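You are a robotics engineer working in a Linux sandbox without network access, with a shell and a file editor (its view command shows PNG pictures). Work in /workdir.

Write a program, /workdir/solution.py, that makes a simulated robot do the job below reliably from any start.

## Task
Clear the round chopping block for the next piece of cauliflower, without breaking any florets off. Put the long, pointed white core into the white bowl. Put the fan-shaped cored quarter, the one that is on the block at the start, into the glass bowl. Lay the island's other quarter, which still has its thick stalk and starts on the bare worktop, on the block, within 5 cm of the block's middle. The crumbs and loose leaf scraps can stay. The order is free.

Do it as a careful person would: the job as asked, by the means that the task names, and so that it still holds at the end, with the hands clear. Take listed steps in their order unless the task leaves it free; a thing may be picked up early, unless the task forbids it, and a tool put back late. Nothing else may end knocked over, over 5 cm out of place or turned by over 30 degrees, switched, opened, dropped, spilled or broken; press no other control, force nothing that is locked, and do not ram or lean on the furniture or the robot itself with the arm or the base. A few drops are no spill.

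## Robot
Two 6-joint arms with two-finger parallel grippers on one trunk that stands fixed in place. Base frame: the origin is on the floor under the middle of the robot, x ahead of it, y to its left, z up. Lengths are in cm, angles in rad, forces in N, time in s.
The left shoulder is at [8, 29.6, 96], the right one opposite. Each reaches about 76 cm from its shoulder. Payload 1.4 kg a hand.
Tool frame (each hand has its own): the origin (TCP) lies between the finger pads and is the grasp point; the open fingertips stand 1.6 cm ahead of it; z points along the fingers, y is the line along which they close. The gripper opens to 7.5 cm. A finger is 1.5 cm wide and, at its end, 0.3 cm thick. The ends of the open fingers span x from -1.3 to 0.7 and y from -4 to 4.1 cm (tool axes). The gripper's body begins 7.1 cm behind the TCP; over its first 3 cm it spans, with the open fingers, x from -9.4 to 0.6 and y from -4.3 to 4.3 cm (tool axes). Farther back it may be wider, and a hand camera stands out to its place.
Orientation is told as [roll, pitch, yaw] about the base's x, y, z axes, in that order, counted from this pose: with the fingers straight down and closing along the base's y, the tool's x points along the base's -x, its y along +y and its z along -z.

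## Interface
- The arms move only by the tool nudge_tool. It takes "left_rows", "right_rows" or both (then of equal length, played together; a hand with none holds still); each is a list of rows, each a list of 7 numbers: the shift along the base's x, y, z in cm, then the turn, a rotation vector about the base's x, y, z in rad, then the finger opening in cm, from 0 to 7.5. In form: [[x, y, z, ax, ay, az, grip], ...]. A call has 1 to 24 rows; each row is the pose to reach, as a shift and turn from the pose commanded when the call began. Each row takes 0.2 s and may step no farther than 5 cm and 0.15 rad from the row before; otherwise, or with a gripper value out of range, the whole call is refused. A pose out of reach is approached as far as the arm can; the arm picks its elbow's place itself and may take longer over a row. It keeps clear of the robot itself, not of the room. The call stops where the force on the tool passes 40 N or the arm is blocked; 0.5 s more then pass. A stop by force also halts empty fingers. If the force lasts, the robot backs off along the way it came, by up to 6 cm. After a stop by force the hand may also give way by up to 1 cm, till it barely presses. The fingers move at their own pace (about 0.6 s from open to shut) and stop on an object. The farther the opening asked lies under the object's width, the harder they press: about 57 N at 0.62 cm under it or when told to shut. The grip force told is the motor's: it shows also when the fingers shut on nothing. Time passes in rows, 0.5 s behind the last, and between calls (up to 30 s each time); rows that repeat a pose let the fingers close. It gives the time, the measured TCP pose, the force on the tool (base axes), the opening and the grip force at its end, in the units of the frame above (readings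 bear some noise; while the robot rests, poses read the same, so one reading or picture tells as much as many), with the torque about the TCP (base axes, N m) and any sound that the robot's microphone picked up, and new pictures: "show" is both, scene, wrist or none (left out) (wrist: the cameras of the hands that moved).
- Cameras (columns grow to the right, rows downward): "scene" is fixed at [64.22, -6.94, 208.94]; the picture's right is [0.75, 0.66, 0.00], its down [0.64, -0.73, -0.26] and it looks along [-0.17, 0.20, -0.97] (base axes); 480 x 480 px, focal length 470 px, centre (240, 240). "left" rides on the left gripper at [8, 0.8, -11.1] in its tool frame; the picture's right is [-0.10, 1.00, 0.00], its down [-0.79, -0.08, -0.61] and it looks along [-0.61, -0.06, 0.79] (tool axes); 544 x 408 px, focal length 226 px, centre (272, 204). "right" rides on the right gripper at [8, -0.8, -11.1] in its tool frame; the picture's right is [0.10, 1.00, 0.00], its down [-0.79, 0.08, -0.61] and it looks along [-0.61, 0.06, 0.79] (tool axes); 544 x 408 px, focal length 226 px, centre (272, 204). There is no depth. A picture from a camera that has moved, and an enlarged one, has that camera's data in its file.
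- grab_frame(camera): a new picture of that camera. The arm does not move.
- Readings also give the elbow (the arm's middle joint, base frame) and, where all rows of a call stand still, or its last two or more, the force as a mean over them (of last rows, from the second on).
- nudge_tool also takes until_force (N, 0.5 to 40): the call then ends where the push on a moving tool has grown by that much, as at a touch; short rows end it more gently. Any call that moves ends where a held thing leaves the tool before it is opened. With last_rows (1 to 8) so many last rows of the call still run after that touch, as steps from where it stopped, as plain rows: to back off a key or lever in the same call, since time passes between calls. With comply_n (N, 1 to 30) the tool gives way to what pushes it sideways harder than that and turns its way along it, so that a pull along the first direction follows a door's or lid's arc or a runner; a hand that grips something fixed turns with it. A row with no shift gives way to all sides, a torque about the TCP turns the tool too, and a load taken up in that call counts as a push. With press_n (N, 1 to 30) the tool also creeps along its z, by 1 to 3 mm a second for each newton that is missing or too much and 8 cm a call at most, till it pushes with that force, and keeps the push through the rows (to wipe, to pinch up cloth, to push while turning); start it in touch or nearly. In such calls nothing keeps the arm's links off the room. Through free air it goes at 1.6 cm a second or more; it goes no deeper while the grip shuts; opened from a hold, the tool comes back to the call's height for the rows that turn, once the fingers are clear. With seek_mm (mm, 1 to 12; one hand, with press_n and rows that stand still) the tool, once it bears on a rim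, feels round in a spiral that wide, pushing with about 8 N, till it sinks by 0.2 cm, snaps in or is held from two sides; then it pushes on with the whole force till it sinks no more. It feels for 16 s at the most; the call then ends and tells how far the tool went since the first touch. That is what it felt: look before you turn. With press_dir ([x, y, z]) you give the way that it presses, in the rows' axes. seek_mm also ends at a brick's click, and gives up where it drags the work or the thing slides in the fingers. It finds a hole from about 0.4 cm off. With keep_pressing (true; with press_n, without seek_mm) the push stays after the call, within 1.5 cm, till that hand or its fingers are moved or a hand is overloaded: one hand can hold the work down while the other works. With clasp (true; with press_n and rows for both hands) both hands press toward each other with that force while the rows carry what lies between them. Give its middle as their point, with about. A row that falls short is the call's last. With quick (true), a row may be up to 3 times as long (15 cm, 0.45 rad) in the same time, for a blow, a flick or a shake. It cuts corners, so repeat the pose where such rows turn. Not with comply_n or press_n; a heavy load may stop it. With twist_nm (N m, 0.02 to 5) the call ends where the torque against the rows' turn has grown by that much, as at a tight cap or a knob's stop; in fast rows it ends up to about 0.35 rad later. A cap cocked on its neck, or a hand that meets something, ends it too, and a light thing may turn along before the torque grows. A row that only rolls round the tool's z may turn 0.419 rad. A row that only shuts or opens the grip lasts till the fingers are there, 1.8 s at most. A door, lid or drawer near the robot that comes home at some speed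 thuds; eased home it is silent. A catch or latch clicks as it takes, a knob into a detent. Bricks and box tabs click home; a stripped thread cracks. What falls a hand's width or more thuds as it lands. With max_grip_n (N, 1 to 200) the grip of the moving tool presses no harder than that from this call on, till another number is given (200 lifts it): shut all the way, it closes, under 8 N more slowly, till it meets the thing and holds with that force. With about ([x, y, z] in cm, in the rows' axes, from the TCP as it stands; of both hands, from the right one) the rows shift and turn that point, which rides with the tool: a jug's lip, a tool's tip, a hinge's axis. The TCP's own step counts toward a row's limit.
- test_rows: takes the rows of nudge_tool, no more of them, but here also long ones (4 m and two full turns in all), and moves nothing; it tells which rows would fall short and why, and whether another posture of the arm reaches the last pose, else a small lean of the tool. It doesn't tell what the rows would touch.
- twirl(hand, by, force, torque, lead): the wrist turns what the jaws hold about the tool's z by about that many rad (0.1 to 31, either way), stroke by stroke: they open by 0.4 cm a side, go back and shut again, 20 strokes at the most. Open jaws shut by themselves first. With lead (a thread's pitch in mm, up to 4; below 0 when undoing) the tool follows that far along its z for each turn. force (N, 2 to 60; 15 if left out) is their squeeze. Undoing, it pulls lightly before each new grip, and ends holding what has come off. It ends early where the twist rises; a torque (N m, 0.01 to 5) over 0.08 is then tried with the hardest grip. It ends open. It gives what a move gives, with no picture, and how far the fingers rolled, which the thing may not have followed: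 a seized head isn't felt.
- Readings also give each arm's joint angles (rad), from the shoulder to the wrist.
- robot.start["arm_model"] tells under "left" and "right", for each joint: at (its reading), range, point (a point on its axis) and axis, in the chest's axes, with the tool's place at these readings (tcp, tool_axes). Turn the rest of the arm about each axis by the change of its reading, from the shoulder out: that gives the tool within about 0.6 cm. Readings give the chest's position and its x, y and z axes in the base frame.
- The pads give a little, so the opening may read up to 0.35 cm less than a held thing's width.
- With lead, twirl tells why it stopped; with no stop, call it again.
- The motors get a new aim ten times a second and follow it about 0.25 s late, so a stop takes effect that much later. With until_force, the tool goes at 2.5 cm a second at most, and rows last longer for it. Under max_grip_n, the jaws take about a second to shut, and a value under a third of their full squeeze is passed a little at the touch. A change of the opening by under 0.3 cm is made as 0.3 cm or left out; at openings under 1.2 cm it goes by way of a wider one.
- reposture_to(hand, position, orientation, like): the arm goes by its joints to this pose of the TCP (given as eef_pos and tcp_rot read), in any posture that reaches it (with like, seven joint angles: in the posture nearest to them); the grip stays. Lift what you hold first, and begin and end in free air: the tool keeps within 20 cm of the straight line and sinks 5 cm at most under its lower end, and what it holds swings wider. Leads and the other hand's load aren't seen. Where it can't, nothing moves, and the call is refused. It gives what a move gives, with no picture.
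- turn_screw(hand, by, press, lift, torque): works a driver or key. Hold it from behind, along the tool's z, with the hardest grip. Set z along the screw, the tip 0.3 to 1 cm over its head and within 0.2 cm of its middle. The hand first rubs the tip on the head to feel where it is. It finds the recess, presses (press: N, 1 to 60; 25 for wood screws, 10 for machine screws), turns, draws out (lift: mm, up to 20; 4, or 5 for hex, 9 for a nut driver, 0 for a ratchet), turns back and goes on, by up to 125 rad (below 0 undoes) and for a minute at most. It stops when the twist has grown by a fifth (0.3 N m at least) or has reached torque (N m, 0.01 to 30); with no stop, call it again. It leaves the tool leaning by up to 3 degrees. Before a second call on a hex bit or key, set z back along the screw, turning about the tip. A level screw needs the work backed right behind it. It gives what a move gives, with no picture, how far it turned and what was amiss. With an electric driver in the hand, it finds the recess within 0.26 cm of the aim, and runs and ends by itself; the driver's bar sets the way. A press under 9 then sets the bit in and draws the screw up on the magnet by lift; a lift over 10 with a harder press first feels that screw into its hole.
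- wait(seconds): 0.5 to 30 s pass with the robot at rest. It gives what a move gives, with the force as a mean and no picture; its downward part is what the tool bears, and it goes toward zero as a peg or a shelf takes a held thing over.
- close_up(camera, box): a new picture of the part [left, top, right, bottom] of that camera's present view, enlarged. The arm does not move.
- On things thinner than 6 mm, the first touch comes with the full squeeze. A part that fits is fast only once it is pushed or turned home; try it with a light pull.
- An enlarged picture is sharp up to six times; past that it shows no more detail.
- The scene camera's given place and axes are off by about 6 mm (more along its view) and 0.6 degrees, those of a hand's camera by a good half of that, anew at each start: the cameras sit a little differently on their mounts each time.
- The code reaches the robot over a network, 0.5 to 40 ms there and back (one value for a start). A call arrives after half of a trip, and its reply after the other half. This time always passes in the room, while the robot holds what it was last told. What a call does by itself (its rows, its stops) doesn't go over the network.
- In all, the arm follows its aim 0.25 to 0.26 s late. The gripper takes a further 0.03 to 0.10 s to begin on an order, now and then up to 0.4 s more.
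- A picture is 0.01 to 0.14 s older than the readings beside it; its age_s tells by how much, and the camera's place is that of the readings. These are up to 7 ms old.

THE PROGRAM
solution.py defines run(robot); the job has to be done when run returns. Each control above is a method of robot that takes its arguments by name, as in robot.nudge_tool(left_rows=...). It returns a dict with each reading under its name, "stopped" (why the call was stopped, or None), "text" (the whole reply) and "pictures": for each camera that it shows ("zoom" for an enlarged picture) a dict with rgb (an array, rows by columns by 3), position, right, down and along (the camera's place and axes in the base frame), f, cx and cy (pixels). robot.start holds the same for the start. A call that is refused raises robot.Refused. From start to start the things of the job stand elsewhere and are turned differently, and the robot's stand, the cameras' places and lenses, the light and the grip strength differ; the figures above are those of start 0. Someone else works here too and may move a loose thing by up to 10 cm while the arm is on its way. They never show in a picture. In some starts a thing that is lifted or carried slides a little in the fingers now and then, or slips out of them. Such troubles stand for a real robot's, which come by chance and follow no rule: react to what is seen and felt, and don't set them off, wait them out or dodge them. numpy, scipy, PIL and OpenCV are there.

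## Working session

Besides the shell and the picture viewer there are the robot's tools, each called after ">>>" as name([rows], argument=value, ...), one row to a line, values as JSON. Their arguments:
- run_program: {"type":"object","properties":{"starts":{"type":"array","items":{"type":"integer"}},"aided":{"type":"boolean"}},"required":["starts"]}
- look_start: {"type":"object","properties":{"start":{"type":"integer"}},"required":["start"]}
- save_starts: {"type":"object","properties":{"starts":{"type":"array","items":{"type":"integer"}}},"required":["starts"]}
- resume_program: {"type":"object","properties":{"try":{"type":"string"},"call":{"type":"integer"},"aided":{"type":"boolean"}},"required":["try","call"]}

Start 0 reads:
time: 0.0
left_eef_pos: [29.81, 24.43, 88.86]
left_tcp_rot: [-0.005, 0.002, 0.0]
left_contact_force: [-0.4, 0.2, 0.1]
left_torque: [-0.01, -0.01, 0.02]
left_width: 7.51
left_grip_force: 0.1
left_joint angles: [0.192, 0.127, 0.0, 2.061, 0.955, 1.566, 0.192]
left_elbow: [11.3, 29.0, 122.19]
right_eef_pos: [30.58, -29.76, 88.44]
right_tcp_rot: [0.009, -0.001, 0.009]
right_contact_force: [0.3, 0.1, 0.6]
right_torque: [0.01, 0.0, 0.02]
right_width: 7.51
right_grip_force: 0.1
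right_joint angles: [0.003, 0.138, 0.0, 2.066, 0.935, 1.562, -0.003]
right_elbow: [11.58, -30.0, 122.09]
chest position: [0.01, -0.01, 95.99]
chest axes: [[1.0, 0.0, 0.0], [0.0, 1.0, 0.0], [0.0, 0.0, 1.0]]
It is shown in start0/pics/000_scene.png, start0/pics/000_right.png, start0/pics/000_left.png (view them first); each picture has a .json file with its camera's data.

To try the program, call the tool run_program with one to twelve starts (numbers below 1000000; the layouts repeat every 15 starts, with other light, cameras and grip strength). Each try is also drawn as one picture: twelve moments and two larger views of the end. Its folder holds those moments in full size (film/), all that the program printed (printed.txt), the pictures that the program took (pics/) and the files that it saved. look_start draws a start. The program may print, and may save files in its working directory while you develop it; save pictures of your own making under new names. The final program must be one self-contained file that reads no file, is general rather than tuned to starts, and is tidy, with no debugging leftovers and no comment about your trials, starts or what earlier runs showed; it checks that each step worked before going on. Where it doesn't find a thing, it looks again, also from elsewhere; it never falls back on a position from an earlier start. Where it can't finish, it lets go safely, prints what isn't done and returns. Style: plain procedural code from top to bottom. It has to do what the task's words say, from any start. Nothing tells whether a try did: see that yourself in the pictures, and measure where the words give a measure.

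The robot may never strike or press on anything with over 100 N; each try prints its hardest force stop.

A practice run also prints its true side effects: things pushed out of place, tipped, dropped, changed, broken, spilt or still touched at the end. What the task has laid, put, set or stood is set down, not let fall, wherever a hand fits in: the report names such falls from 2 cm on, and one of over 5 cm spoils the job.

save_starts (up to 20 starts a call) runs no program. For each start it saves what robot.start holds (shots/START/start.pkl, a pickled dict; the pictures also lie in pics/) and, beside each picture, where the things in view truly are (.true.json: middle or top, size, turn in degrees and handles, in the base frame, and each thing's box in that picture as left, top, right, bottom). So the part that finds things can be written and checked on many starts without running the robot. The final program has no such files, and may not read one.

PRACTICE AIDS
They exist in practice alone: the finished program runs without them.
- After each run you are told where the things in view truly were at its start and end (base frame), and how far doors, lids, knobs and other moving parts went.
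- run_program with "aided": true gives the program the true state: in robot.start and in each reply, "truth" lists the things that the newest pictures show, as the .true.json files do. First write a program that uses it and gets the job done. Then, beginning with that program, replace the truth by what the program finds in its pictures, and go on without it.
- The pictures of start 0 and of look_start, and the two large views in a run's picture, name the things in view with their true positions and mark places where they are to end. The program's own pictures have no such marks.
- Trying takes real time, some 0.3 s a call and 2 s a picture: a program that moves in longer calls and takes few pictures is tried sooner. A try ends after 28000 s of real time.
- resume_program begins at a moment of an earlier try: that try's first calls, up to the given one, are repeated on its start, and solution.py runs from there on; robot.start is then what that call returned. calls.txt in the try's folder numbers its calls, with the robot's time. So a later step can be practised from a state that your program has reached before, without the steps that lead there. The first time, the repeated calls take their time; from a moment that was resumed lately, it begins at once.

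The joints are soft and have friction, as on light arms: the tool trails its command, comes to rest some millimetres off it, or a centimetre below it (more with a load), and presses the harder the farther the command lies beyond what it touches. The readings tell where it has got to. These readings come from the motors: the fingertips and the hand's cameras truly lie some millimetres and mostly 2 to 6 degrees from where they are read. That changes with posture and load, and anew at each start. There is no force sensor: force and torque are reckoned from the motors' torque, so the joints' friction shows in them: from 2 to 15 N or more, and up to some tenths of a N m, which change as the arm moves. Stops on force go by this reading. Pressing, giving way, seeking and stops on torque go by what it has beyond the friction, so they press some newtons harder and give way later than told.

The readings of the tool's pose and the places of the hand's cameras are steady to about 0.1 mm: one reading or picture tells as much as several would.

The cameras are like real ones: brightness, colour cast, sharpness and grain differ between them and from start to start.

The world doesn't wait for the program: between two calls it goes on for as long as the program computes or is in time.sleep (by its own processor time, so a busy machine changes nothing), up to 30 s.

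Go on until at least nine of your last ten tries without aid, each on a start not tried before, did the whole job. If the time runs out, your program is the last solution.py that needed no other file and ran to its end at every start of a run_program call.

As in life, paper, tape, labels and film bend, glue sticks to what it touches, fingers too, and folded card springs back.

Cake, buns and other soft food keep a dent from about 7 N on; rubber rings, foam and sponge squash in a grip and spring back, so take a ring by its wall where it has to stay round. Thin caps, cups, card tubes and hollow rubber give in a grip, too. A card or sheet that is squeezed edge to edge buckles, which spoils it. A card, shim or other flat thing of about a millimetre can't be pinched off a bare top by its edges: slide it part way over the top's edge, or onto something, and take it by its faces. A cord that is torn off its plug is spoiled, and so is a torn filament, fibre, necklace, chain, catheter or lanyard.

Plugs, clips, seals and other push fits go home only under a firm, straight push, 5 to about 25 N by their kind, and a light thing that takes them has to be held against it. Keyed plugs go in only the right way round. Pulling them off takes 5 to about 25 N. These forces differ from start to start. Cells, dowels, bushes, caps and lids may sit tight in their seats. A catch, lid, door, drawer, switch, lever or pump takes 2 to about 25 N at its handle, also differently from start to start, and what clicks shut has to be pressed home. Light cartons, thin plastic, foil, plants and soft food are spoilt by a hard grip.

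```bash
cd /workdir; ls -laR . | head -50; cat start0/pics/*.json; nproc; free -g; python3 -c "import cv2, scipy, numpy, sys; print(cv2.__version__, scipy.__version__, numpy.__version__, sys.version)"; pip list 2>/dev/null
```

```text
.:
total 16
drwxr-xr-x  4 agent agent 4096 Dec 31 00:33 .
drwxr-xr-x 22 root  root  4096 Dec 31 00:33 ..
drwxr-xr-x  2 agent agent 4096 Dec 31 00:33 pics
drwxr-xr-x  3 agent agent 4096 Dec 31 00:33 start0

./pics:
total 8
drwxr-xr-x 2 agent agent 4096 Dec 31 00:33 .
drwxr-xr-x 4 agent agent 4096 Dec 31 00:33 ..

./start0:
total 12
drwxr-xr-x 3 agent agent 4096 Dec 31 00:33 .
drwxr-xr-x 4 agent agent 4096 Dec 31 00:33 ..
drwxr-xr-x 2 agent agent 4096 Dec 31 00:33 pics

./start0/pics:
total 1004
drwxr-xr-x 2 agent agent   4096 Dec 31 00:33 .
drwxr-xr-x 3 agent agent   4096 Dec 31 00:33 ..
-rw-r--r-- 1 agent agent    195 Jan  1  1970 000_left.json
-rw-r--r-- 1 agent agent 305712 Jan  1  1970 000_left.png
-rw-r--r-- 1 agent agent    195 Jan  1  1970 000_right.json
-rw-r--r-- 1 agent agent 302228 Jan  1  1970 000_right.png
-rw-r--r-- 1 agent agent    192 Jan  1  1970 000_scene.json
-rw-r--r-- 1 agent agent 395464 Jan  1  1970 000_scene.png
{"position": [21.75, 25.21, 99.9], "right": [0.0987, 0.9951, -0.0047], "down": [0.7882, -0.0753, 0.6108], "along": [0.6074, -0.064, -0.7917], "f": 225.7, "cx": 272.0, "cy": 204.0, "age_s": 0.027}{"position": [22.53, -30.69, 99.54], "right": [-0.1048, 0.9945, 0.0092], "down": [0.7853, 0.0771, 0.6144], "along": [0.6103, 0.0716, -0.789], "f": 225.7, "cx": 272.0, "cy": 204.0, "age_s": 0.018}{"position": [64.22, -6.94, 208.94], "right": [0.7533, 0.6577, 0.0], "down": [0.6351, -0.7274, -0.26], "along": [-0.171, 0.1959, -0.9656], "f": 470.3, "cx": 240.0, "cy": 240.0, "age_s": 0.015}2
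               total        used        free      shared  buff/cache   available
Mem:               3           0           3           0           0           3
Swap:              0           0           0
4.12.0 1.16.1 2.3.5 3.13.15 (main, Aug  5 2026, 12:25:43) [GCC 15.3.0]
```

View /workdir/start0/pics/000_scene.png

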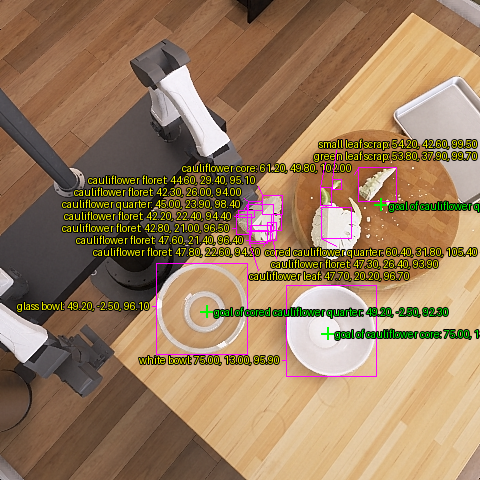

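View /workdir/start0/pics/000_right.png

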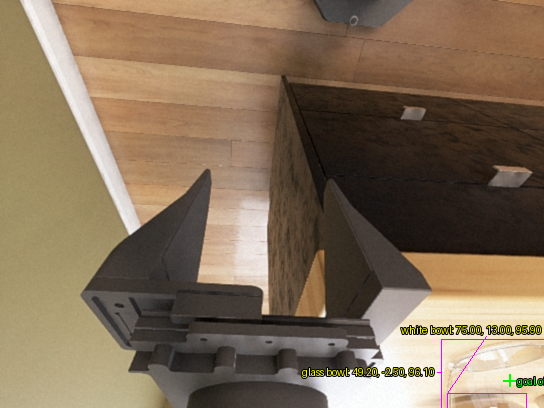

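View /workdir/start0/pics/000_left.png

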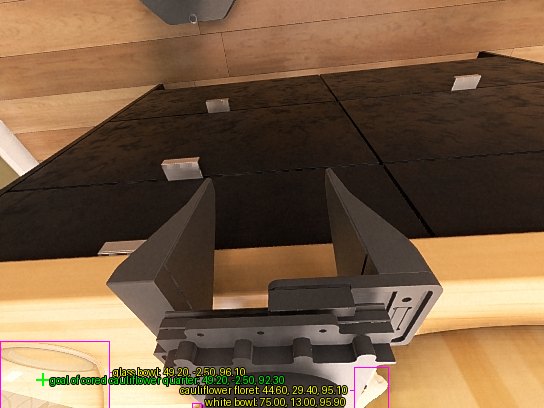

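>>> save_starts(starts=[0,1,2,3,4,5,6,7,8,9,10,11,12,13,14,15,16,17,18,19])

```text
shots/0: start.pkl, pics/000_scene.true.json, pics/000_right.true.json, pics/000_left.true.json
shots/1: start.pkl, pics/000_scene.true.json, pics/000_right.true.json, pics/000_left.true.json
shots/2: start.pkl, pics/000_scene.true.json, pics/000_right.true.json, pics/000_left.true.json
shots/3: start.pkl, pics/000_scene.true.json, pics/000_right.true.json, pics/000_left.true.json
shots/4: start.pkl, pics/000_scene.true.json, pics/000_right.true.json, pics/000_left.true.json
shots/5: start.pkl, pics/000_scene.true.json, pics/000_right.true.json, pics/000_left.true.json
shots/6: start.pkl, pics/000_scene.true.json, pics/000_right.true.json, pics/000_left.true.json
shots/7: start.pkl, pics/000_scene.true.json, pics/000_right.true.json, pics/000_left.true.json
shots/8: start.pkl, pics/000_scene.true.json, pics/000_right.true.json, pics/000_left.true.json
shots/9: start.pkl, pics/000_scene.true.json, pics/000_right.true.json, pics/000_left.true.json
shots/10: start.pkl, pics/000_scene.true.json, pics/000_right.true.json, pics/000_left.true.json
shots/11: start.pkl, pics/000_scene.true.json, pics/000_right.true.json, pics/000_left.true.json
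shots/12: start.pkl, pics/000_scene.true.json, pics/000_right.true.json, pics/000_left.true.json
shots/13: start.pkl, pics/000_scene.true.json, pics/000_right.true.json, pics/000_left.true.json
shots/14: start.pkl, pics/000_scene.true.json, pics/000_right.true.json, pics/000_left.true.json
shots/15: start.pkl, pics/000_scene.true.json, pics/000_right.true.json, pics/000_left.true.json
shots/16: start.pkl, pics/000_scene.true.json, pics/000_right.true.json, pics/000_left.true.json
shots/17: start.pkl, pics/000_scene.true.json, pics/000_right.true.json, pics/000_left.true.json
shots/18: start.pkl, pics/000_scene.true.json, pics/000_right.true.json, pics/000_left.true.json
shots/19: start.pkl, pics/000_scene.true.json, pics/000_right.true.json, pics/000_left.true.json
```

```bash
cd /workdir; ls -R shots/0; cat shots/0/pics/000_scene.true.json; python3 -c "
import pickle
s=pickle.load(open('shots/0/start.pkl','rb'))
for k,v in s.items():
    if k=='pictures':
        for c,p in v.items(): print(c,{a:(b if a!='rgb' else b.shape) for a,b in p.items()})
    else: print(k,repr(v))
"
```

```text
shots/0:
pics
start.pkl

shots/0/pics:
000_left.json
000_left.png
000_left.true.json
000_right.json
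000_right.png
000_right.true.json
000_scene.json
000_scene.png
000_scene.true.json
{"time_s": 0.0, "things": [{"name": "cauliflower core", "centre": [61.2, 49.8, 102.0], "size": [11.5, 4.0, 5.6], "yaw": 90.0, "tilt": 0, "foot_top_z": [99.2, 104.8], "box": [358, 167, 396, 201]}, {"name": "white bowl", "centre": [75.0, 13.0, 95.9], "size": [20.6, 20.1, 9.1], "yaw": 90.0, "tilt": 0, "foot_top_z": [91.4, 100.5], "box": [286, 285, 376, 376]}, {"name": "cored cauliflower quarter", "centre": [60.4, 31.8, 105.4], "size": [7.3, 6.9, 3.3], "yaw": 90.0, "tilt": 0, "foot_top_z": [103.7, 107.0], "box": [321, 207, 351, 238]}, {"name": "glass bowl", "centre": [49.2, -2.5, 96.1], "size": [21.0, 20.5, 9.4], "yaw": 74.0, "tilt": 0, "foot_top_z": [91.4, 100.8], "box": [156, 263, 247, 354]}, {"name": "cauliflower quarter", "centre": [45.0, 23.9, 98.4], "size": [8.7, 5.3, 5.8], "yaw": -90.0, "tilt": 0, "foot_top_z": [95.5, 101.3], "box": [247, 204, 273, 231]}, {"name": "chopping block", "top": [65.0, 45.0, 99.2], "size": [28.0, 28.0], "yaw": 90.0}, {"name": "cauliflower floret", "centre": [42.3, 26.0, 94.0], "size": [4.5, 5.1, 5.1], "yaw": -90.0, "tilt": 0, "foot_top_z": [91.4, 96.5], "box": [248, 201, 262, 210]}, {"name": "cauliflower floret", "centre": [42.2, 22.4, 94.4], "size": [4.2, 5.8, 5.6], "yaw": -90.0, "tilt": 0, "foot_top_z": [91.6, 97.3], "box": [238, 210, 254, 217]}, {"name": "cauliflower floret", "centre": [42.8, 21.0, 96.5], "size": [3.8, 4.9, 5.2], "yaw": -90.0, "tilt": 0, "foot_top_z": [93.9, 99.1], "box": [236, 214, 251, 234]}, {"name": "cauliflower floret", "centre": [44.6, 29.4, 95.1], "size": [6.2, 6.0, 5.1], "yaw": -90.0, "tilt": 0, "foot_top_z": [92.6, 97.7], "box": [262, 195, 282, 214]}, {"name": "cauliflower floret", "centre": [47.3, 26.4, 93.9], "size": [4.7, 5.0, 5.0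], "yaw": -90.0, "tilt": 0, "foot_top_z": [91.4, 96.4], "box": [271, 214, 281, 230]}, {"name": "cauliflower floret", "centre": [47.8, 22.6, 94.2], "size": [4.5, 5.9, 5.7], "yaw": -90.0, "tilt": 0, "foot_top_z": [91.4, 97.1], "box": [267, 222, 276, 240]}, {"name": "cauliflower floret", "centre": [47.6, 21.4, 96.4], "size": [3.9, 4.9, 5.3], "yaw": -90.0, "tilt": 0, "foot_top_z": [93.8, 99.1], "box": [250, 225, 270, 241]}, {"name": "cauliflower leaf", "centre": [47.7, 20.2, 96.7], "size": [2.7, 4.2, 7.2], "yaw": -90.0, "tilt": 0, "foot_top_z": [93.1, 100.3], "box": [249, 230, 267, 243]}, {"name": "green leaf scrap", "centre": [53.8, 37.9, 99.7], "size": [3.5, 4.3, 0.9], "yaw": 90.0, "tilt": 0, "foot_top_z": [99.2, 100.1], "box": [320, 187, 331, 205]}, {"name": "small leaf scrap", "centre": [54.2, 42.6, 99.5], "size": [3.3, 1.9, 0.6], "yaw": 90.0, "tilt": 0, "foot_top_z": [99.2, 99.8], "box": [332, 179, 341, 189]}]}stopped None
text 'time: 0.0\nleft_eef_pos: [29.81, 24.43, 88.86]\nleft_tcp_rot: [-0.005, 0.002, 0.0]\nleft_contact_force: [-0.4, 0.2, 0.1]\nleft_torque: [-0.01, -0.01, 0.02]\nleft_width: 7.51\nleft_grip_force: 0.1\nleft_joint angles: [0.192, 0.127, 0.0, 2.061, 0.955, 1.566, 0.192]\nleft_elbow: [11.3, 29.0, 122.19]\nright_eef_pos: [30.58, -29.76, 88.44]\nright_tcp_rot: [0.009, -0.001, 0.009]\nright_contact_force: [0.3, 0.1, 0.6]\nright_torque: [0.01, 0.0, 0.02]\nright_width: 7.51\nright_grip_force: 0.1\nright_joint angles: [0.003, 0.138, 0.0, 2.066, 0.935, 1.562, -0.003]\nright_elbow: [11.58, -30.0, 122.09]\nchest position: [0.01, -0.01, 95.99]\nchest axes: [[1.0, 0.0, 0.0], [0.0, 1.0, 0.0], [0.0, 0.0, 1.0]]'
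time 0.0
left_eef_pos [29.81, 24.43, 88.86]
left_tcp_rot [-0.005, 0.002, 0.0]
left_contact_force [-0.4, 0.2, 0.1]
left_torque [-0.01, -0.01, 0.02]
left_width 7.51
left_grip_force 0.1
left_joint angles [0.192, 0.127, 0.0, 2.061, 0.955, 1.566, 0.192]
left_elbow [11.3, 29.0, 122.19]
right_eef_pos [30.58, -29.76, 88.44]
right_tcp_rot [0.009, -0.001, 0.009]
right_contact_force [0.3, 0.1, 0.6]
right_torque [0.01, 0.0, 0.02]
right_width 7.51
right_grip_force 0.1
right_joint angles [0.003, 0.138, 0.0, 2.066, 0.935, 1.562, -0.003]
right_elbow [11.58, -30.0, 122.09]
chest position [0.01, -0.01, 95.99]
chest axes [[1.0, 0.0, 0.0], [0.0, 1.0, 0.0], [0.0, 0.0, 1.0]]
scene {'position': array([ 64.22,  -6.94, 208.94]), 'right': array([0.7533, 0.6577, 0.    ]), 'down': array([ 0.6351, -0.7274, -0.26  ]), 'along': array([-0.171 ,  0.1959, -0.9656]), 'f': 470.3, 'cx': 240.0, 'cy': 240.0, 'age_s': 0.015, 'rgb': (480, 480, 3)}
right {'position': array([ 22.53, -30.69,  99.54]), 'right': array([-0.1048,  0.9945,  0.0092]), 'down': array([0.7853, 0.0771, 0.6144]), 'along': array([ 0.6103,  0.0716, -0.789 ]), 'f': 225.7, 'cx': 272.0, 'cy': 204.0, 'age_s': 0.018, 'rgb': (408, 544, 3)}
left {'position': array([21.75, 25.21, 99.9 ]), 'right': array([ 0.0987,  0.9951, -0.0047]), 'down': array([ 0.7882, -0.0753,  0.6108]), 'along': array([ 0.6074, -0.064 , -0.7917]), 'f': 225.7, 'cx': 272.0, 'cy': 204.0, 'age_s': 0.027, 'rgb': (408, 544, 3)}
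arm_model {'left': {'at': [0.19181, 0.12758, 0.0, 2.06123, 0.95417, 1.56573, 0.19146], 'range': [[-2.58309, 3.01942], [-1.53589, 2.05949], [0.0, 0.0], [0.03491, 3.05433], [-1.53589, 1.53589], [0.03491, 3.10669], [-2.05949, 2.05949]], 'point': [[6.0, 30.0, -4.09], [7.96, 29.62, 0.0], [7.96, 29.62, 0.0], [11.26, 28.98, 26.19], [34.28, 24.51, 16.88], [38.14, 23.76, 9.47], [34.26, 24.49, 5.95]], 'axis': [[0.0, 0.0, -1.0], [0.1907, 0.9817, 0.0], [0.0, 0.0, 0.0], [0.1907, 0.9817, 0.0], [0.1907, 0.9817, 0.0], [0.9817, -0.1907, -0.0016], [0.0026, 0.0047, 1.0]], 'slides': [False, False, False, False, False, False, False], 'tcp': [29.82, 24.43, -7.14], 'tool_axes': [[-1.0, 0.0004, 0.0026], [0.0004, 1.0, -0.0047], [-0.0026, -0.0047, -1.0]]}, 'right': {'at': [0.00384, 0.13858, 0.0, 2.06595, 0.9355, 1.5619, -0.00401], 'range': [[-2.58309, 3.01942], [-1.53589, 2.05949], [0.0, 0.0], [0.03491, 3.05433], [-1.53589, 1.53589], [0.03491, 3.10669], [-2.05949, 2.05949]], 'point': [[6.0, -30.0, -4.09], [8.0, -29.99, 0.0], [8.0, -29.99, 0.0], [11.65, -29.98, 26.15], [34.94, -29.89, 16.47], [38.9, -29.87, 9.08], [34.96, -29.86, 5.54]], 'axis': [[0.0, 0.0, 1.0], [-0.0039, 1.0, 0.0], [0.0, 0.0, 0.0], [-0.0039, 1.0, 0.0], [-0.0039, 1.0, 0.0], [-1.0, -0.0039, -0.0015], [0.0015, 0.0089, -1.0]], 'slides': [False, False, False, False, False, False, False], 'tcp': [30.58, -29.77, -7.56], 'tool_axes': [[-1.0, -0.0079, -0.0015], [-0.0079, 0.9999, 0.0089], [0.0015, 0.0089, -1.0]]}}
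```

```bash
cd /workdir; mkdir -p tmp; python3 -c "
import pickle, numpy as np, cv2
for g in range(4):
    ims=[]
    for i in range(g*4,g*4+4):
        s=pickle.load(open(f'shots/{i}/start.pkl','rb'))
        im=cv2.resize(s['pictures']['scene']['rgb'],None,fx=1.5,fy=1.5,interpolation=cv2.INTER_CUBIC)[:,:,::-1].copy()
        cv2.putText(im,str(i),(10,30),0,1,(0,255,0),2)
        ims.append(im)
    cv2.imwrite(f'tmp/m{g}.png',np.vstack([np.hstack(ims[:2]),np.hstack(ims[2:])]))
"
```

```text
(no output)
```

View /workdir/tmp/m0.png

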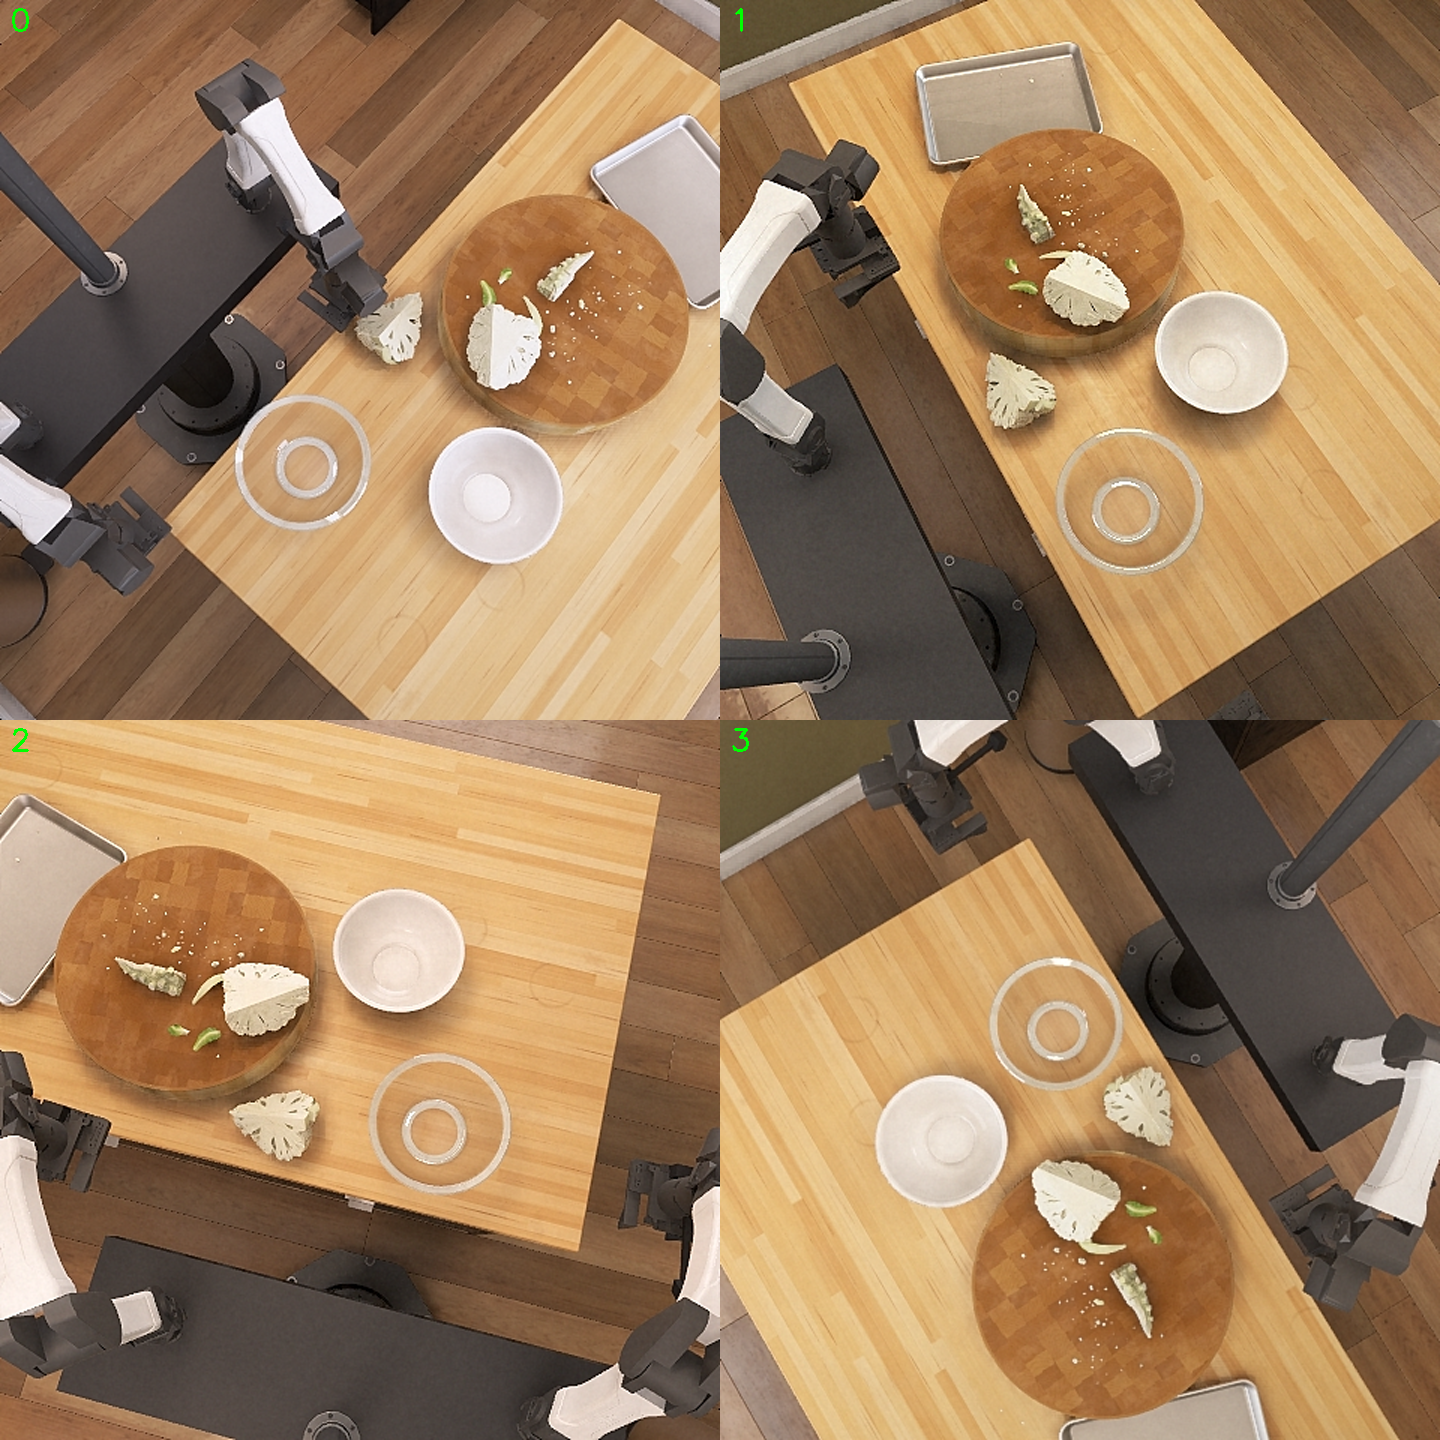

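```bash
cd /workdir; python3 -c "
import pickle, json, numpy as np
names=['cauliflower core','cored cauliflower quarter','cauliflower quarter','white bowl','glass bowl','chopping block']
allnames=set()
for n in names:
    print(n)
    for i in range(20):
        t=json.load(open(f'shots/{i}/pics/000_scene.true.json'))['things']
        for o in t:
            allnames.add(o['name'])
            if o['name']==n and (i<16): print('  ',i,o.get('centre',o.get('top')),o['size'],o['yaw'],o.get('tilt'),o.get('foot_top_z'))
print(allnames)
for i in range(20):
    s=pickle.load(open(f'shots/{i}/start.pkl','rb'))
    p=s['pictures']['scene']
    print(i,p['position'],p['along'],p['f'],s['left_eef_pos'],s['left_tcp_rot'],s['right_eef_pos'],s['chest position'],s['pictures']['left']['f'])
"
```

```text
cauliflower core
   0 [61.2, 49.8, 102.0] [11.5, 4.0, 5.6] 90.0 0 [99.2, 104.8]
   1 [56.2, 44.8, 102.0] [11.5, 4.0, 5.6] 90.0 0 [99.2, 104.8]
   2 [56.2, 44.8, 102.0] [11.5, 4.0, 5.6] 90.0 0 [99.2, 104.8]
   3 [56.2, 44.8, 102.0] [11.5, 4.0, 5.6] 90.0 0 [99.2, 104.8]
   4 [56.2, 44.8, 102.0] [11.5, 4.0, 5.6] 90.0 0 [99.2, 104.8]
   5 [56.2, 4.8, 102.0] [11.5, 4.0, 5.6] 90.0 0 [99.2, 104.8]
   6 [61.2, 29.8, 102.0] [11.5, 4.0, 5.6] 90.0 0 [99.2, 104.8]
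   7 [56.2, 44.8, 102.0] [11.5, 4.0, 5.6] 90.0 0 [99.2, 104.8]
   8 [56.2, 44.8, 102.0] [11.5, 4.0, 5.6] 90.0 0 [99.2, 104.8]
   9 [56.2, 44.8, 102.0] [11.5, 4.0, 5.6] 90.0 0 [99.2, 104.8]
   10 [56.2, 44.8, 102.0] [11.5, 4.0, 5.6] 90.0 0 [99.2, 104.8]
   11 [61.2, 49.8, 102.0] [11.5, 4.0, 5.6] 90.0 0 [99.2, 104.8]
   12 [56.2, 44.8, 102.0] [11.5, 4.0, 5.6] 90.0 0 [99.2, 104.8]
   13 [56.2, 44.8, 102.0] [11.5, 4.0, 5.6] 90.0 0 [99.2, 104.8]
   14 [56.2, 14.8, 102.0] [11.5, 4.0, 5.6] 90.0 0 [99.2, 104.8]
   15 [61.2, 49.8, 102.0] [11.5, 4.0, 5.6] 90.0 0 [99.2, 104.8]
cored cauliflower quarter
   0 [60.4, 31.8, 105.4] [7.3, 6.9, 3.3] 90.0 0 [103.7, 107.0]
   1 [55.4, 26.8, 105.4] [7.3, 6.9, 3.3] 90.0 0 [103.7, 107.0]
   2 [55.4, 26.8, 105.4] [7.3, 6.9, 3.3] 90.0 0 [103.7, 107.0]
   3 [55.4, 26.8, 105.4] [7.3, 6.9, 3.3] 90.0 0 [103.7, 107.0]
   4 [55.4, 26.8, 105.4] [7.3, 6.9, 3.3] 90.0 0 [103.7, 107.0]
   5 [55.4, -13.2, 105.4] [7.3, 6.9, 3.3] 90.0 0 [103.7, 107.0]
   6 [60.4, 11.8, 105.4] [7.3, 6.9, 3.3] 90.0 0 [103.7, 107.0]
   7 [55.4, 26.8, 105.4] [7.3, 6.9, 3.3] 90.0 0 [103.7, 107.0]
   8 [55.4, 26.8, 105.4] [7.3, 6.9, 3.3] 90.0 0 [103.7, 107.0]
   9 [55.4, 26.8, 105.4] [7.3, 6.9, 3.3] 90.0 0 [103.7, 107.0]
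   10 [55.4, 26.8, 105.4] [7.3, 6.9, 3.3] 90.0 0 [103.7, 107.0]
   11 [60.4, 31.8, 105.4] [7.3, 6.9, 3.3] 90.0 0 [103.7, 107.0]
   12 [55.4, 26.8, 105.4] [7.3, 6.9, 3.3] 90.0 0 [103.7, 107.0]
   13 [55.4, 26.8, 105.4] [7.3, 6.9, 3.3] 90.0 0 [103.7, 107.0]
   14 [55.4, -3.2, 105.4] [7.3, 6.9, 3.3] 90.0 0 [103.7, 107.0]
   15 [60.4, 31.8, 105.4] [7.3, 6.9, 3.3] 90.0 0 [103.7, 107.0]
cauliflower quarter
   0 [45.0, 23.9, 98.4] [8.7, 5.3, 5.8] -90.0 0 [95.5, 101.3]
   1 [40.0, 18.9, 98.4] [8.7, 5.3, 5.8] -90.0 0 [95.5, 101.3]
   2 [40.0, 18.9, 98.4] [8.7, 5.3, 5.8] -90.0 0 [95.5, 101.3]
   3 [40.0, 18.9, 98.4] [8.7, 5.3, 5.8] -90.0 0 [95.5, 101.3]
   4 [40.0, 18.9, 98.4] [8.7, 5.3, 5.8] -90.0 0 [95.5, 101.3]
   5 [40.0, -21.1, 98.4] [8.7, 5.3, 5.8] -90.0 0 [95.5, 101.3]
   6 [45.0, 3.9, 98.4] [8.7, 5.3, 5.8] -90.0 0 [95.5, 101.3]
   7 [40.0, 18.9, 98.4] [8.7, 5.3, 5.8] -90.0 0 [95.5, 101.3]
   8 [40.0, 18.9, 98.4] [8.7, 5.3, 5.8] -90.0 0 [95.5, 101.3]
   9 [40.0, 18.9, 98.4] [8.7, 5.3, 5.8] -90.0 0 [95.5, 101.3]
   10 [40.0, 18.9, 98.4] [8.7, 5.3, 5.8] -90.0 0 [95.5, 101.3]
   11 [45.0, 23.9, 98.4] [8.7, 5.3, 5.8] -90.0 0 [95.5, 101.3]
   12 [40.0, 18.9, 98.4] [8.7, 5.3, 5.8] -90.0 0 [95.5, 101.3]
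   13 [40.0, 18.9, 98.4] [8.7, 5.3, 5.8] -90.0 0 [95.5, 101.3]
   14 [40.0, -11.1, 98.4] [8.7, 5.3, 5.8] -90.0 0 [95.5, 101.3]
   15 [45.0, 23.9, 98.4] [8.7, 5.3, 5.8] -90.0 0 [95.5, 101.3]
white bowl
   0 [75.0, 13.0, 95.9] [20.6, 20.1, 9.1] 90.0 0 [91.4, 100.5]
   1 [70.0, 8.0, 95.9] [20.6, 20.1, 9.1] 90.0 0 [91.4, 100.5]
   2 [70.0, 8.0, 95.9] [20.6, 20.1, 9.1] 90.0 0 [91.4, 100.5]
   3 [70.0, 8.0, 95.9] [20.6, 20.1, 9.1] 90.0 0 [91.4, 100.5]
   4 [70.0, 8.0, 95.9] [20.6, 20.1, 9.1] 90.0 0 [91.4, 100.5]
   5 [70.0, -32.0, 95.9] [20.6, 20.1, 9.1] 90.0 0 [91.4, 100.5]
   6 [75.0, -7.0, 95.9] [20.6, 20.1, 9.1] 90.0 0 [91.4, 100.5]
   7 [70.0, 8.0, 95.9] [20.6, 20.1, 9.1] 90.0 0 [91.4, 100.5]
   8 [70.0, 8.0, 95.9] [20.6, 20.1, 9.1] 90.0 0 [91.4, 100.5]
   9 [70.0, 8.0, 95.9] [20.6, 20.1, 9.1] 90.0 0 [91.4, 100.5]
   10 [70.0, 8.0, 95.9] [20.6, 20.1, 9.1] 90.0 0 [91.4, 100.5]
   11 [75.0, 13.0, 95.9] [20.6, 20.1, 9.1] 90.0 0 [91.4, 100.5]
   12 [70.0, 8.0, 95.9] [20.6, 20.1, 9.1] 90.0 0 [91.4, 100.5]
   13 [70.0, 8.0, 95.9] [20.6, 20.1, 9.1] 90.0 0 [91.4, 100.5]
   14 [70.0, -22.0, 95.9] [20.6, 20.1, 9.1] 90.0 0 [91.4, 100.5]
   15 [75.0, 13.0, 95.9] [20.6, 20.1, 9.1] 90.0 0 [91.4, 100.5]
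glass bowl
   0 [49.2, -2.5, 96.1] [21.0, 20.5, 9.4] 74.0 0 [91.4, 100.8]
   1 [45.6, -4.5, 96.1] [21.0, 20.5, 9.4] 76.0 0 [91.4, 100.8]
   2 [44.8, -4.2, 96.1] [21.0, 20.5, 9.4] -11.0 0 [91.4, 100.8]
   3 [45.2, 1.5, 96.1] [21.0, 20.5, 9.4] -86.0 0 [91.4, 100.8]
   4 [42.6, -3.2, 96.1] [21.0, 20.5, 9.4] -48.0 0 [91.4, 100.8]
   5 [45.5, -51.4, 96.1] [21.0, 20.5, 9.4] -13.0 0 [91.4, 100.8]
   6 [51.6, -14.5, 96.1] [21.0, 20.5, 9.4] 7.0 0 [91.4, 100.8]
   7 [43.4, -6.5, 96.1] [21.0, 20.5, 9.4] 163.0 0 [91.4, 100.8]
   8 [43.7, -7.5, 96.1] [21.0, 20.5, 9.4] 121.0 0 [91.4, 100.8]
   9 [46.0, -7.2, 96.1] [21.0, 20.5, 9.4] -83.0 0 [91.4, 100.8]
   10 [44.2, -1.8, 96.1] [21.0, 20.5, 9.4] 57.0 0 [91.4, 100.8]
   11 [48.4, -4.8, 96.1] [21.0, 20.5, 9.4] 93.0 0 [91.4, 100.8]
   12 [44.4, -5.7, 96.1] [21.0, 20.5, 9.4] -15.0 0 [91.4, 100.8]
   13 [42.7, -9.6, 96.1] [21.0, 20.5, 9.4] 80.0 0 [91.4, 100.8]
   14 [45.0, -33.2, 96.1] [21.0, 20.5, 9.4] 158.0 0 [91.4, 100.8]
   15 [49.2, -2.5, 96.1] [21.0, 20.5, 9.4] 74.0 0 [91.4, 100.8]
chopping block
   0 [65.0, 45.0, 99.2] [28.0, 28.0] 90.0 None None
   1 [60.0, 40.0, 99.2] [28.0, 28.0] 90.0 None None
   2 [60.0, 40.0, 99.2] [28.0, 28.0] 90.0 None None
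   3 [60.0, 40.0, 99.2] [28.0, 28.0] 90.0 None None
   4 [60.0, 40.0, 99.2] [28.0, 28.0] 90.0 None None
   5 [60.0, 0.0, 99.2] [28.0, 28.0] 90.0 None None
   6 [65.0, 25.0, 99.2] [28.0, 28.0] 90.0 None None
   7 [60.0, 40.0, 99.2] [28.0, 28.0] 90.0 None None
   8 [60.0, 40.0, 99.2] [28.0, 28.0] 90.0 None None
   9 [60.0, 40.0, 99.2] [28.0, 28.0] 90.0 None None
   10 [60.0, 40.0, 99.2] [28.0, 28.0] 90.0 None None
   11 [65.0, 45.0, 99.2] [28.0, 28.0] 90.0 None None
   12 [60.0, 40.0, 99.2] [28.0, 28.0] 90.0 None None
   13 [60.0, 40.0, 99.2] [28.0, 28.0] 90.0 None None
   14 [60.0, 10.0, 99.2] [28.0, 28.0] 90.0 None None
   15 [65.0, 45.0, 99.2] [28.0, 28.0] 90.0 None None
{'cauliflower quarter', 'white bowl', 'cored cauliflower quarter', 'cauliflower leaf', 'east island top drawer', 'small leaf scrap', 'round chopping block', 'pale leaf rib', 'chopping block', 'cauliflower floret', 'cauliflower core', 'green leaf scrap', 'glass bowl'}
0 [ 64.22  -6.94 208.94] [-0.171   0.1959 -0.9656] 470.3 [29.81, 24.43, 88.86] [-0.005, 0.002, 0.0] [30.58, -29.76, 88.44] [0.01, -0.01, 95.99] 225.7
1 [ 28.82 -18.34 204.28] [ 0.1885  0.3251 -0.9267] 484.3 [23.82, 46.13, 103.43] [-0.002, -0.007, 0.005] [37.85, -40.63, 88.46] [0.0, 0.01, 96.0] 225.7
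2 [ 25.42   3.2  206.46] [ 0.2151  0.055  -0.975 ] 488.8 [23.66, 46.29, 103.45] [0.01, 0.002, 0.005] [37.94, -41.08, 88.53] [0.01, 0.01, 96.01] 225.7
3 [ 50.67  16.7  209.44] [-0.0318 -0.0536 -0.9981] 466.3 [23.66, 46.3, 103.45] [0.01, 0.002, 0.005] [37.9, -40.96, 88.52] [-0.01, -0.0, 95.99] 225.7
4 [ 52.32  23.19 208.3 ] [-0.0409 -0.1092 -0.9932] 456.5 [23.5, 45.97, 103.52] [-0.003, 0.004, 0.007] [37.89, -40.69, 88.51] [-0.0, 0.0, 96.01] 225.7
5 [ 70.41  10.51 206.11] [-0.2543 -0.3091 -0.9164] 521.0 [30.53, 30.02, 103.31] [-0.009, 0.0, 0.0] [23.65, -46.24, 103.4] [-0.0, -0.01, 96.0] 225.7
6 [ 26.25   4.65 199.46] [ 3.176e-01 -7.000e-04 -9.482e-01] 577.6 [30.6, 29.96, 88.52] [-0.009, -0.003, 0.0] [30.63, -29.97, 88.49] [0.01, 0.0, 96.0] 225.7
7 [ 37.01 -14.41 206.01] [ 0.0948  0.2357 -0.9672] 398.9 [23.82, 46.1, 103.4] [-0.005, -0.007, 0.004] [37.91, -40.71, 88.27] [-0.01, -0.02, 96.0] 225.7
8 [ 52.86  26.35 207.94] [-0.0344 -0.1407 -0.9895] 438.5 [23.72, 46.36, 103.45] [0.012, -0.002, 0.004] [37.77, -40.88, 88.47] [-0.01, 0.02, 95.99] 225.7
9 [ 41.07  11.92 209.25] [ 0.0903 -0.0111 -0.9959] 444.0 [23.81, 46.12, 103.42] [-0.002, -0.007, 0.005] [37.92, -40.64, 88.43] [-0.01, 0.02, 95.98] 225.7
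10 [ 27.42 -14.66 204.64] [ 0.1659  0.2538 -0.9529] 406.0 [23.82, 46.14, 103.4] [0.0, -0.007, 0.003] [37.95, -40.76, 88.42] [-0.03, -0.01, 96.0] 225.7
11 [ 74.04  45.86 204.65] [-0.2199 -0.3221 -0.9208] 460.8 [29.12, 37.84, 88.48] [0.01, 0.003, -0.007] [30.77, -29.99, 88.45] [-0.02, -0.0, 95.98] 225.7
12 [ 18.95  23.47 203.06] [ 0.3418 -0.1532 -0.9272] 426.0 [23.8, 46.13, 103.43] [0.002, -0.005, 0.005] [37.9, -40.94, 88.46] [0.01, -0.0, 95.98] 225.7
13 [ 10.62   4.72 201.4 ] [ 0.3924  0.0333 -0.9192] 458.3 [23.63, 46.3, 103.47] [0.011, 0.002, 0.005] [37.84, -40.66, 88.45] [0.0, 0.01, 96.0] 225.7
14 [ 84.88 -23.69 200.13] [-0.3448  0.1244 -0.9304] 514.9 [30.51, 30.04, 103.33] [0.007, 0.0, -0.007] [23.45, -46.02, 103.39] [0.01, -0.01, 96.0] 225.7
15 [ 31.73  -9.64 205.83] [ 0.2014  0.2464 -0.948 ] 452.6 [29.6, 24.47, 88.84] [-0.004, 0.011, 0.0] [30.56, -30.0, 88.43] [0.01, -0.01, 96.0] 225.7
16 [ 78.01 -12.96 204.41] [-0.2941  0.2164 -0.9309] 495.5 [23.79, 46.13, 103.43] [-0.002, -0.007, 0.005] [37.84, -40.63, 88.45] [0.02, 0.01, 95.99] 225.7
17 [ 29.17  -4.7  206.78] [ 0.1683  0.1665 -0.9716] 460.1 [23.69, 46.26, 103.45] [0.009, 0.0, 0.005] [37.94, -41.07, 88.53] [-0.0, 0.01, 96.01] 225.7
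18 [ 54.28  14.58 209.45] [-0.1134 -0.043  -0.9926] 525.9 [23.72, 46.22, 103.44] [0.005, -0.002, 0.005] [37.96, -40.7, 88.47] [0.0, 0.0, 96.0] 225.7
19 [ 57.51 -16.16 206.74] [-0.1623  0.2506 -0.9544] 517.2 [23.45, 46.05, 103.55] [0.0, 0.007, 0.005] [37.9, -40.7, 88.51] [0.0, -0.01, 96.02] 225.7
```

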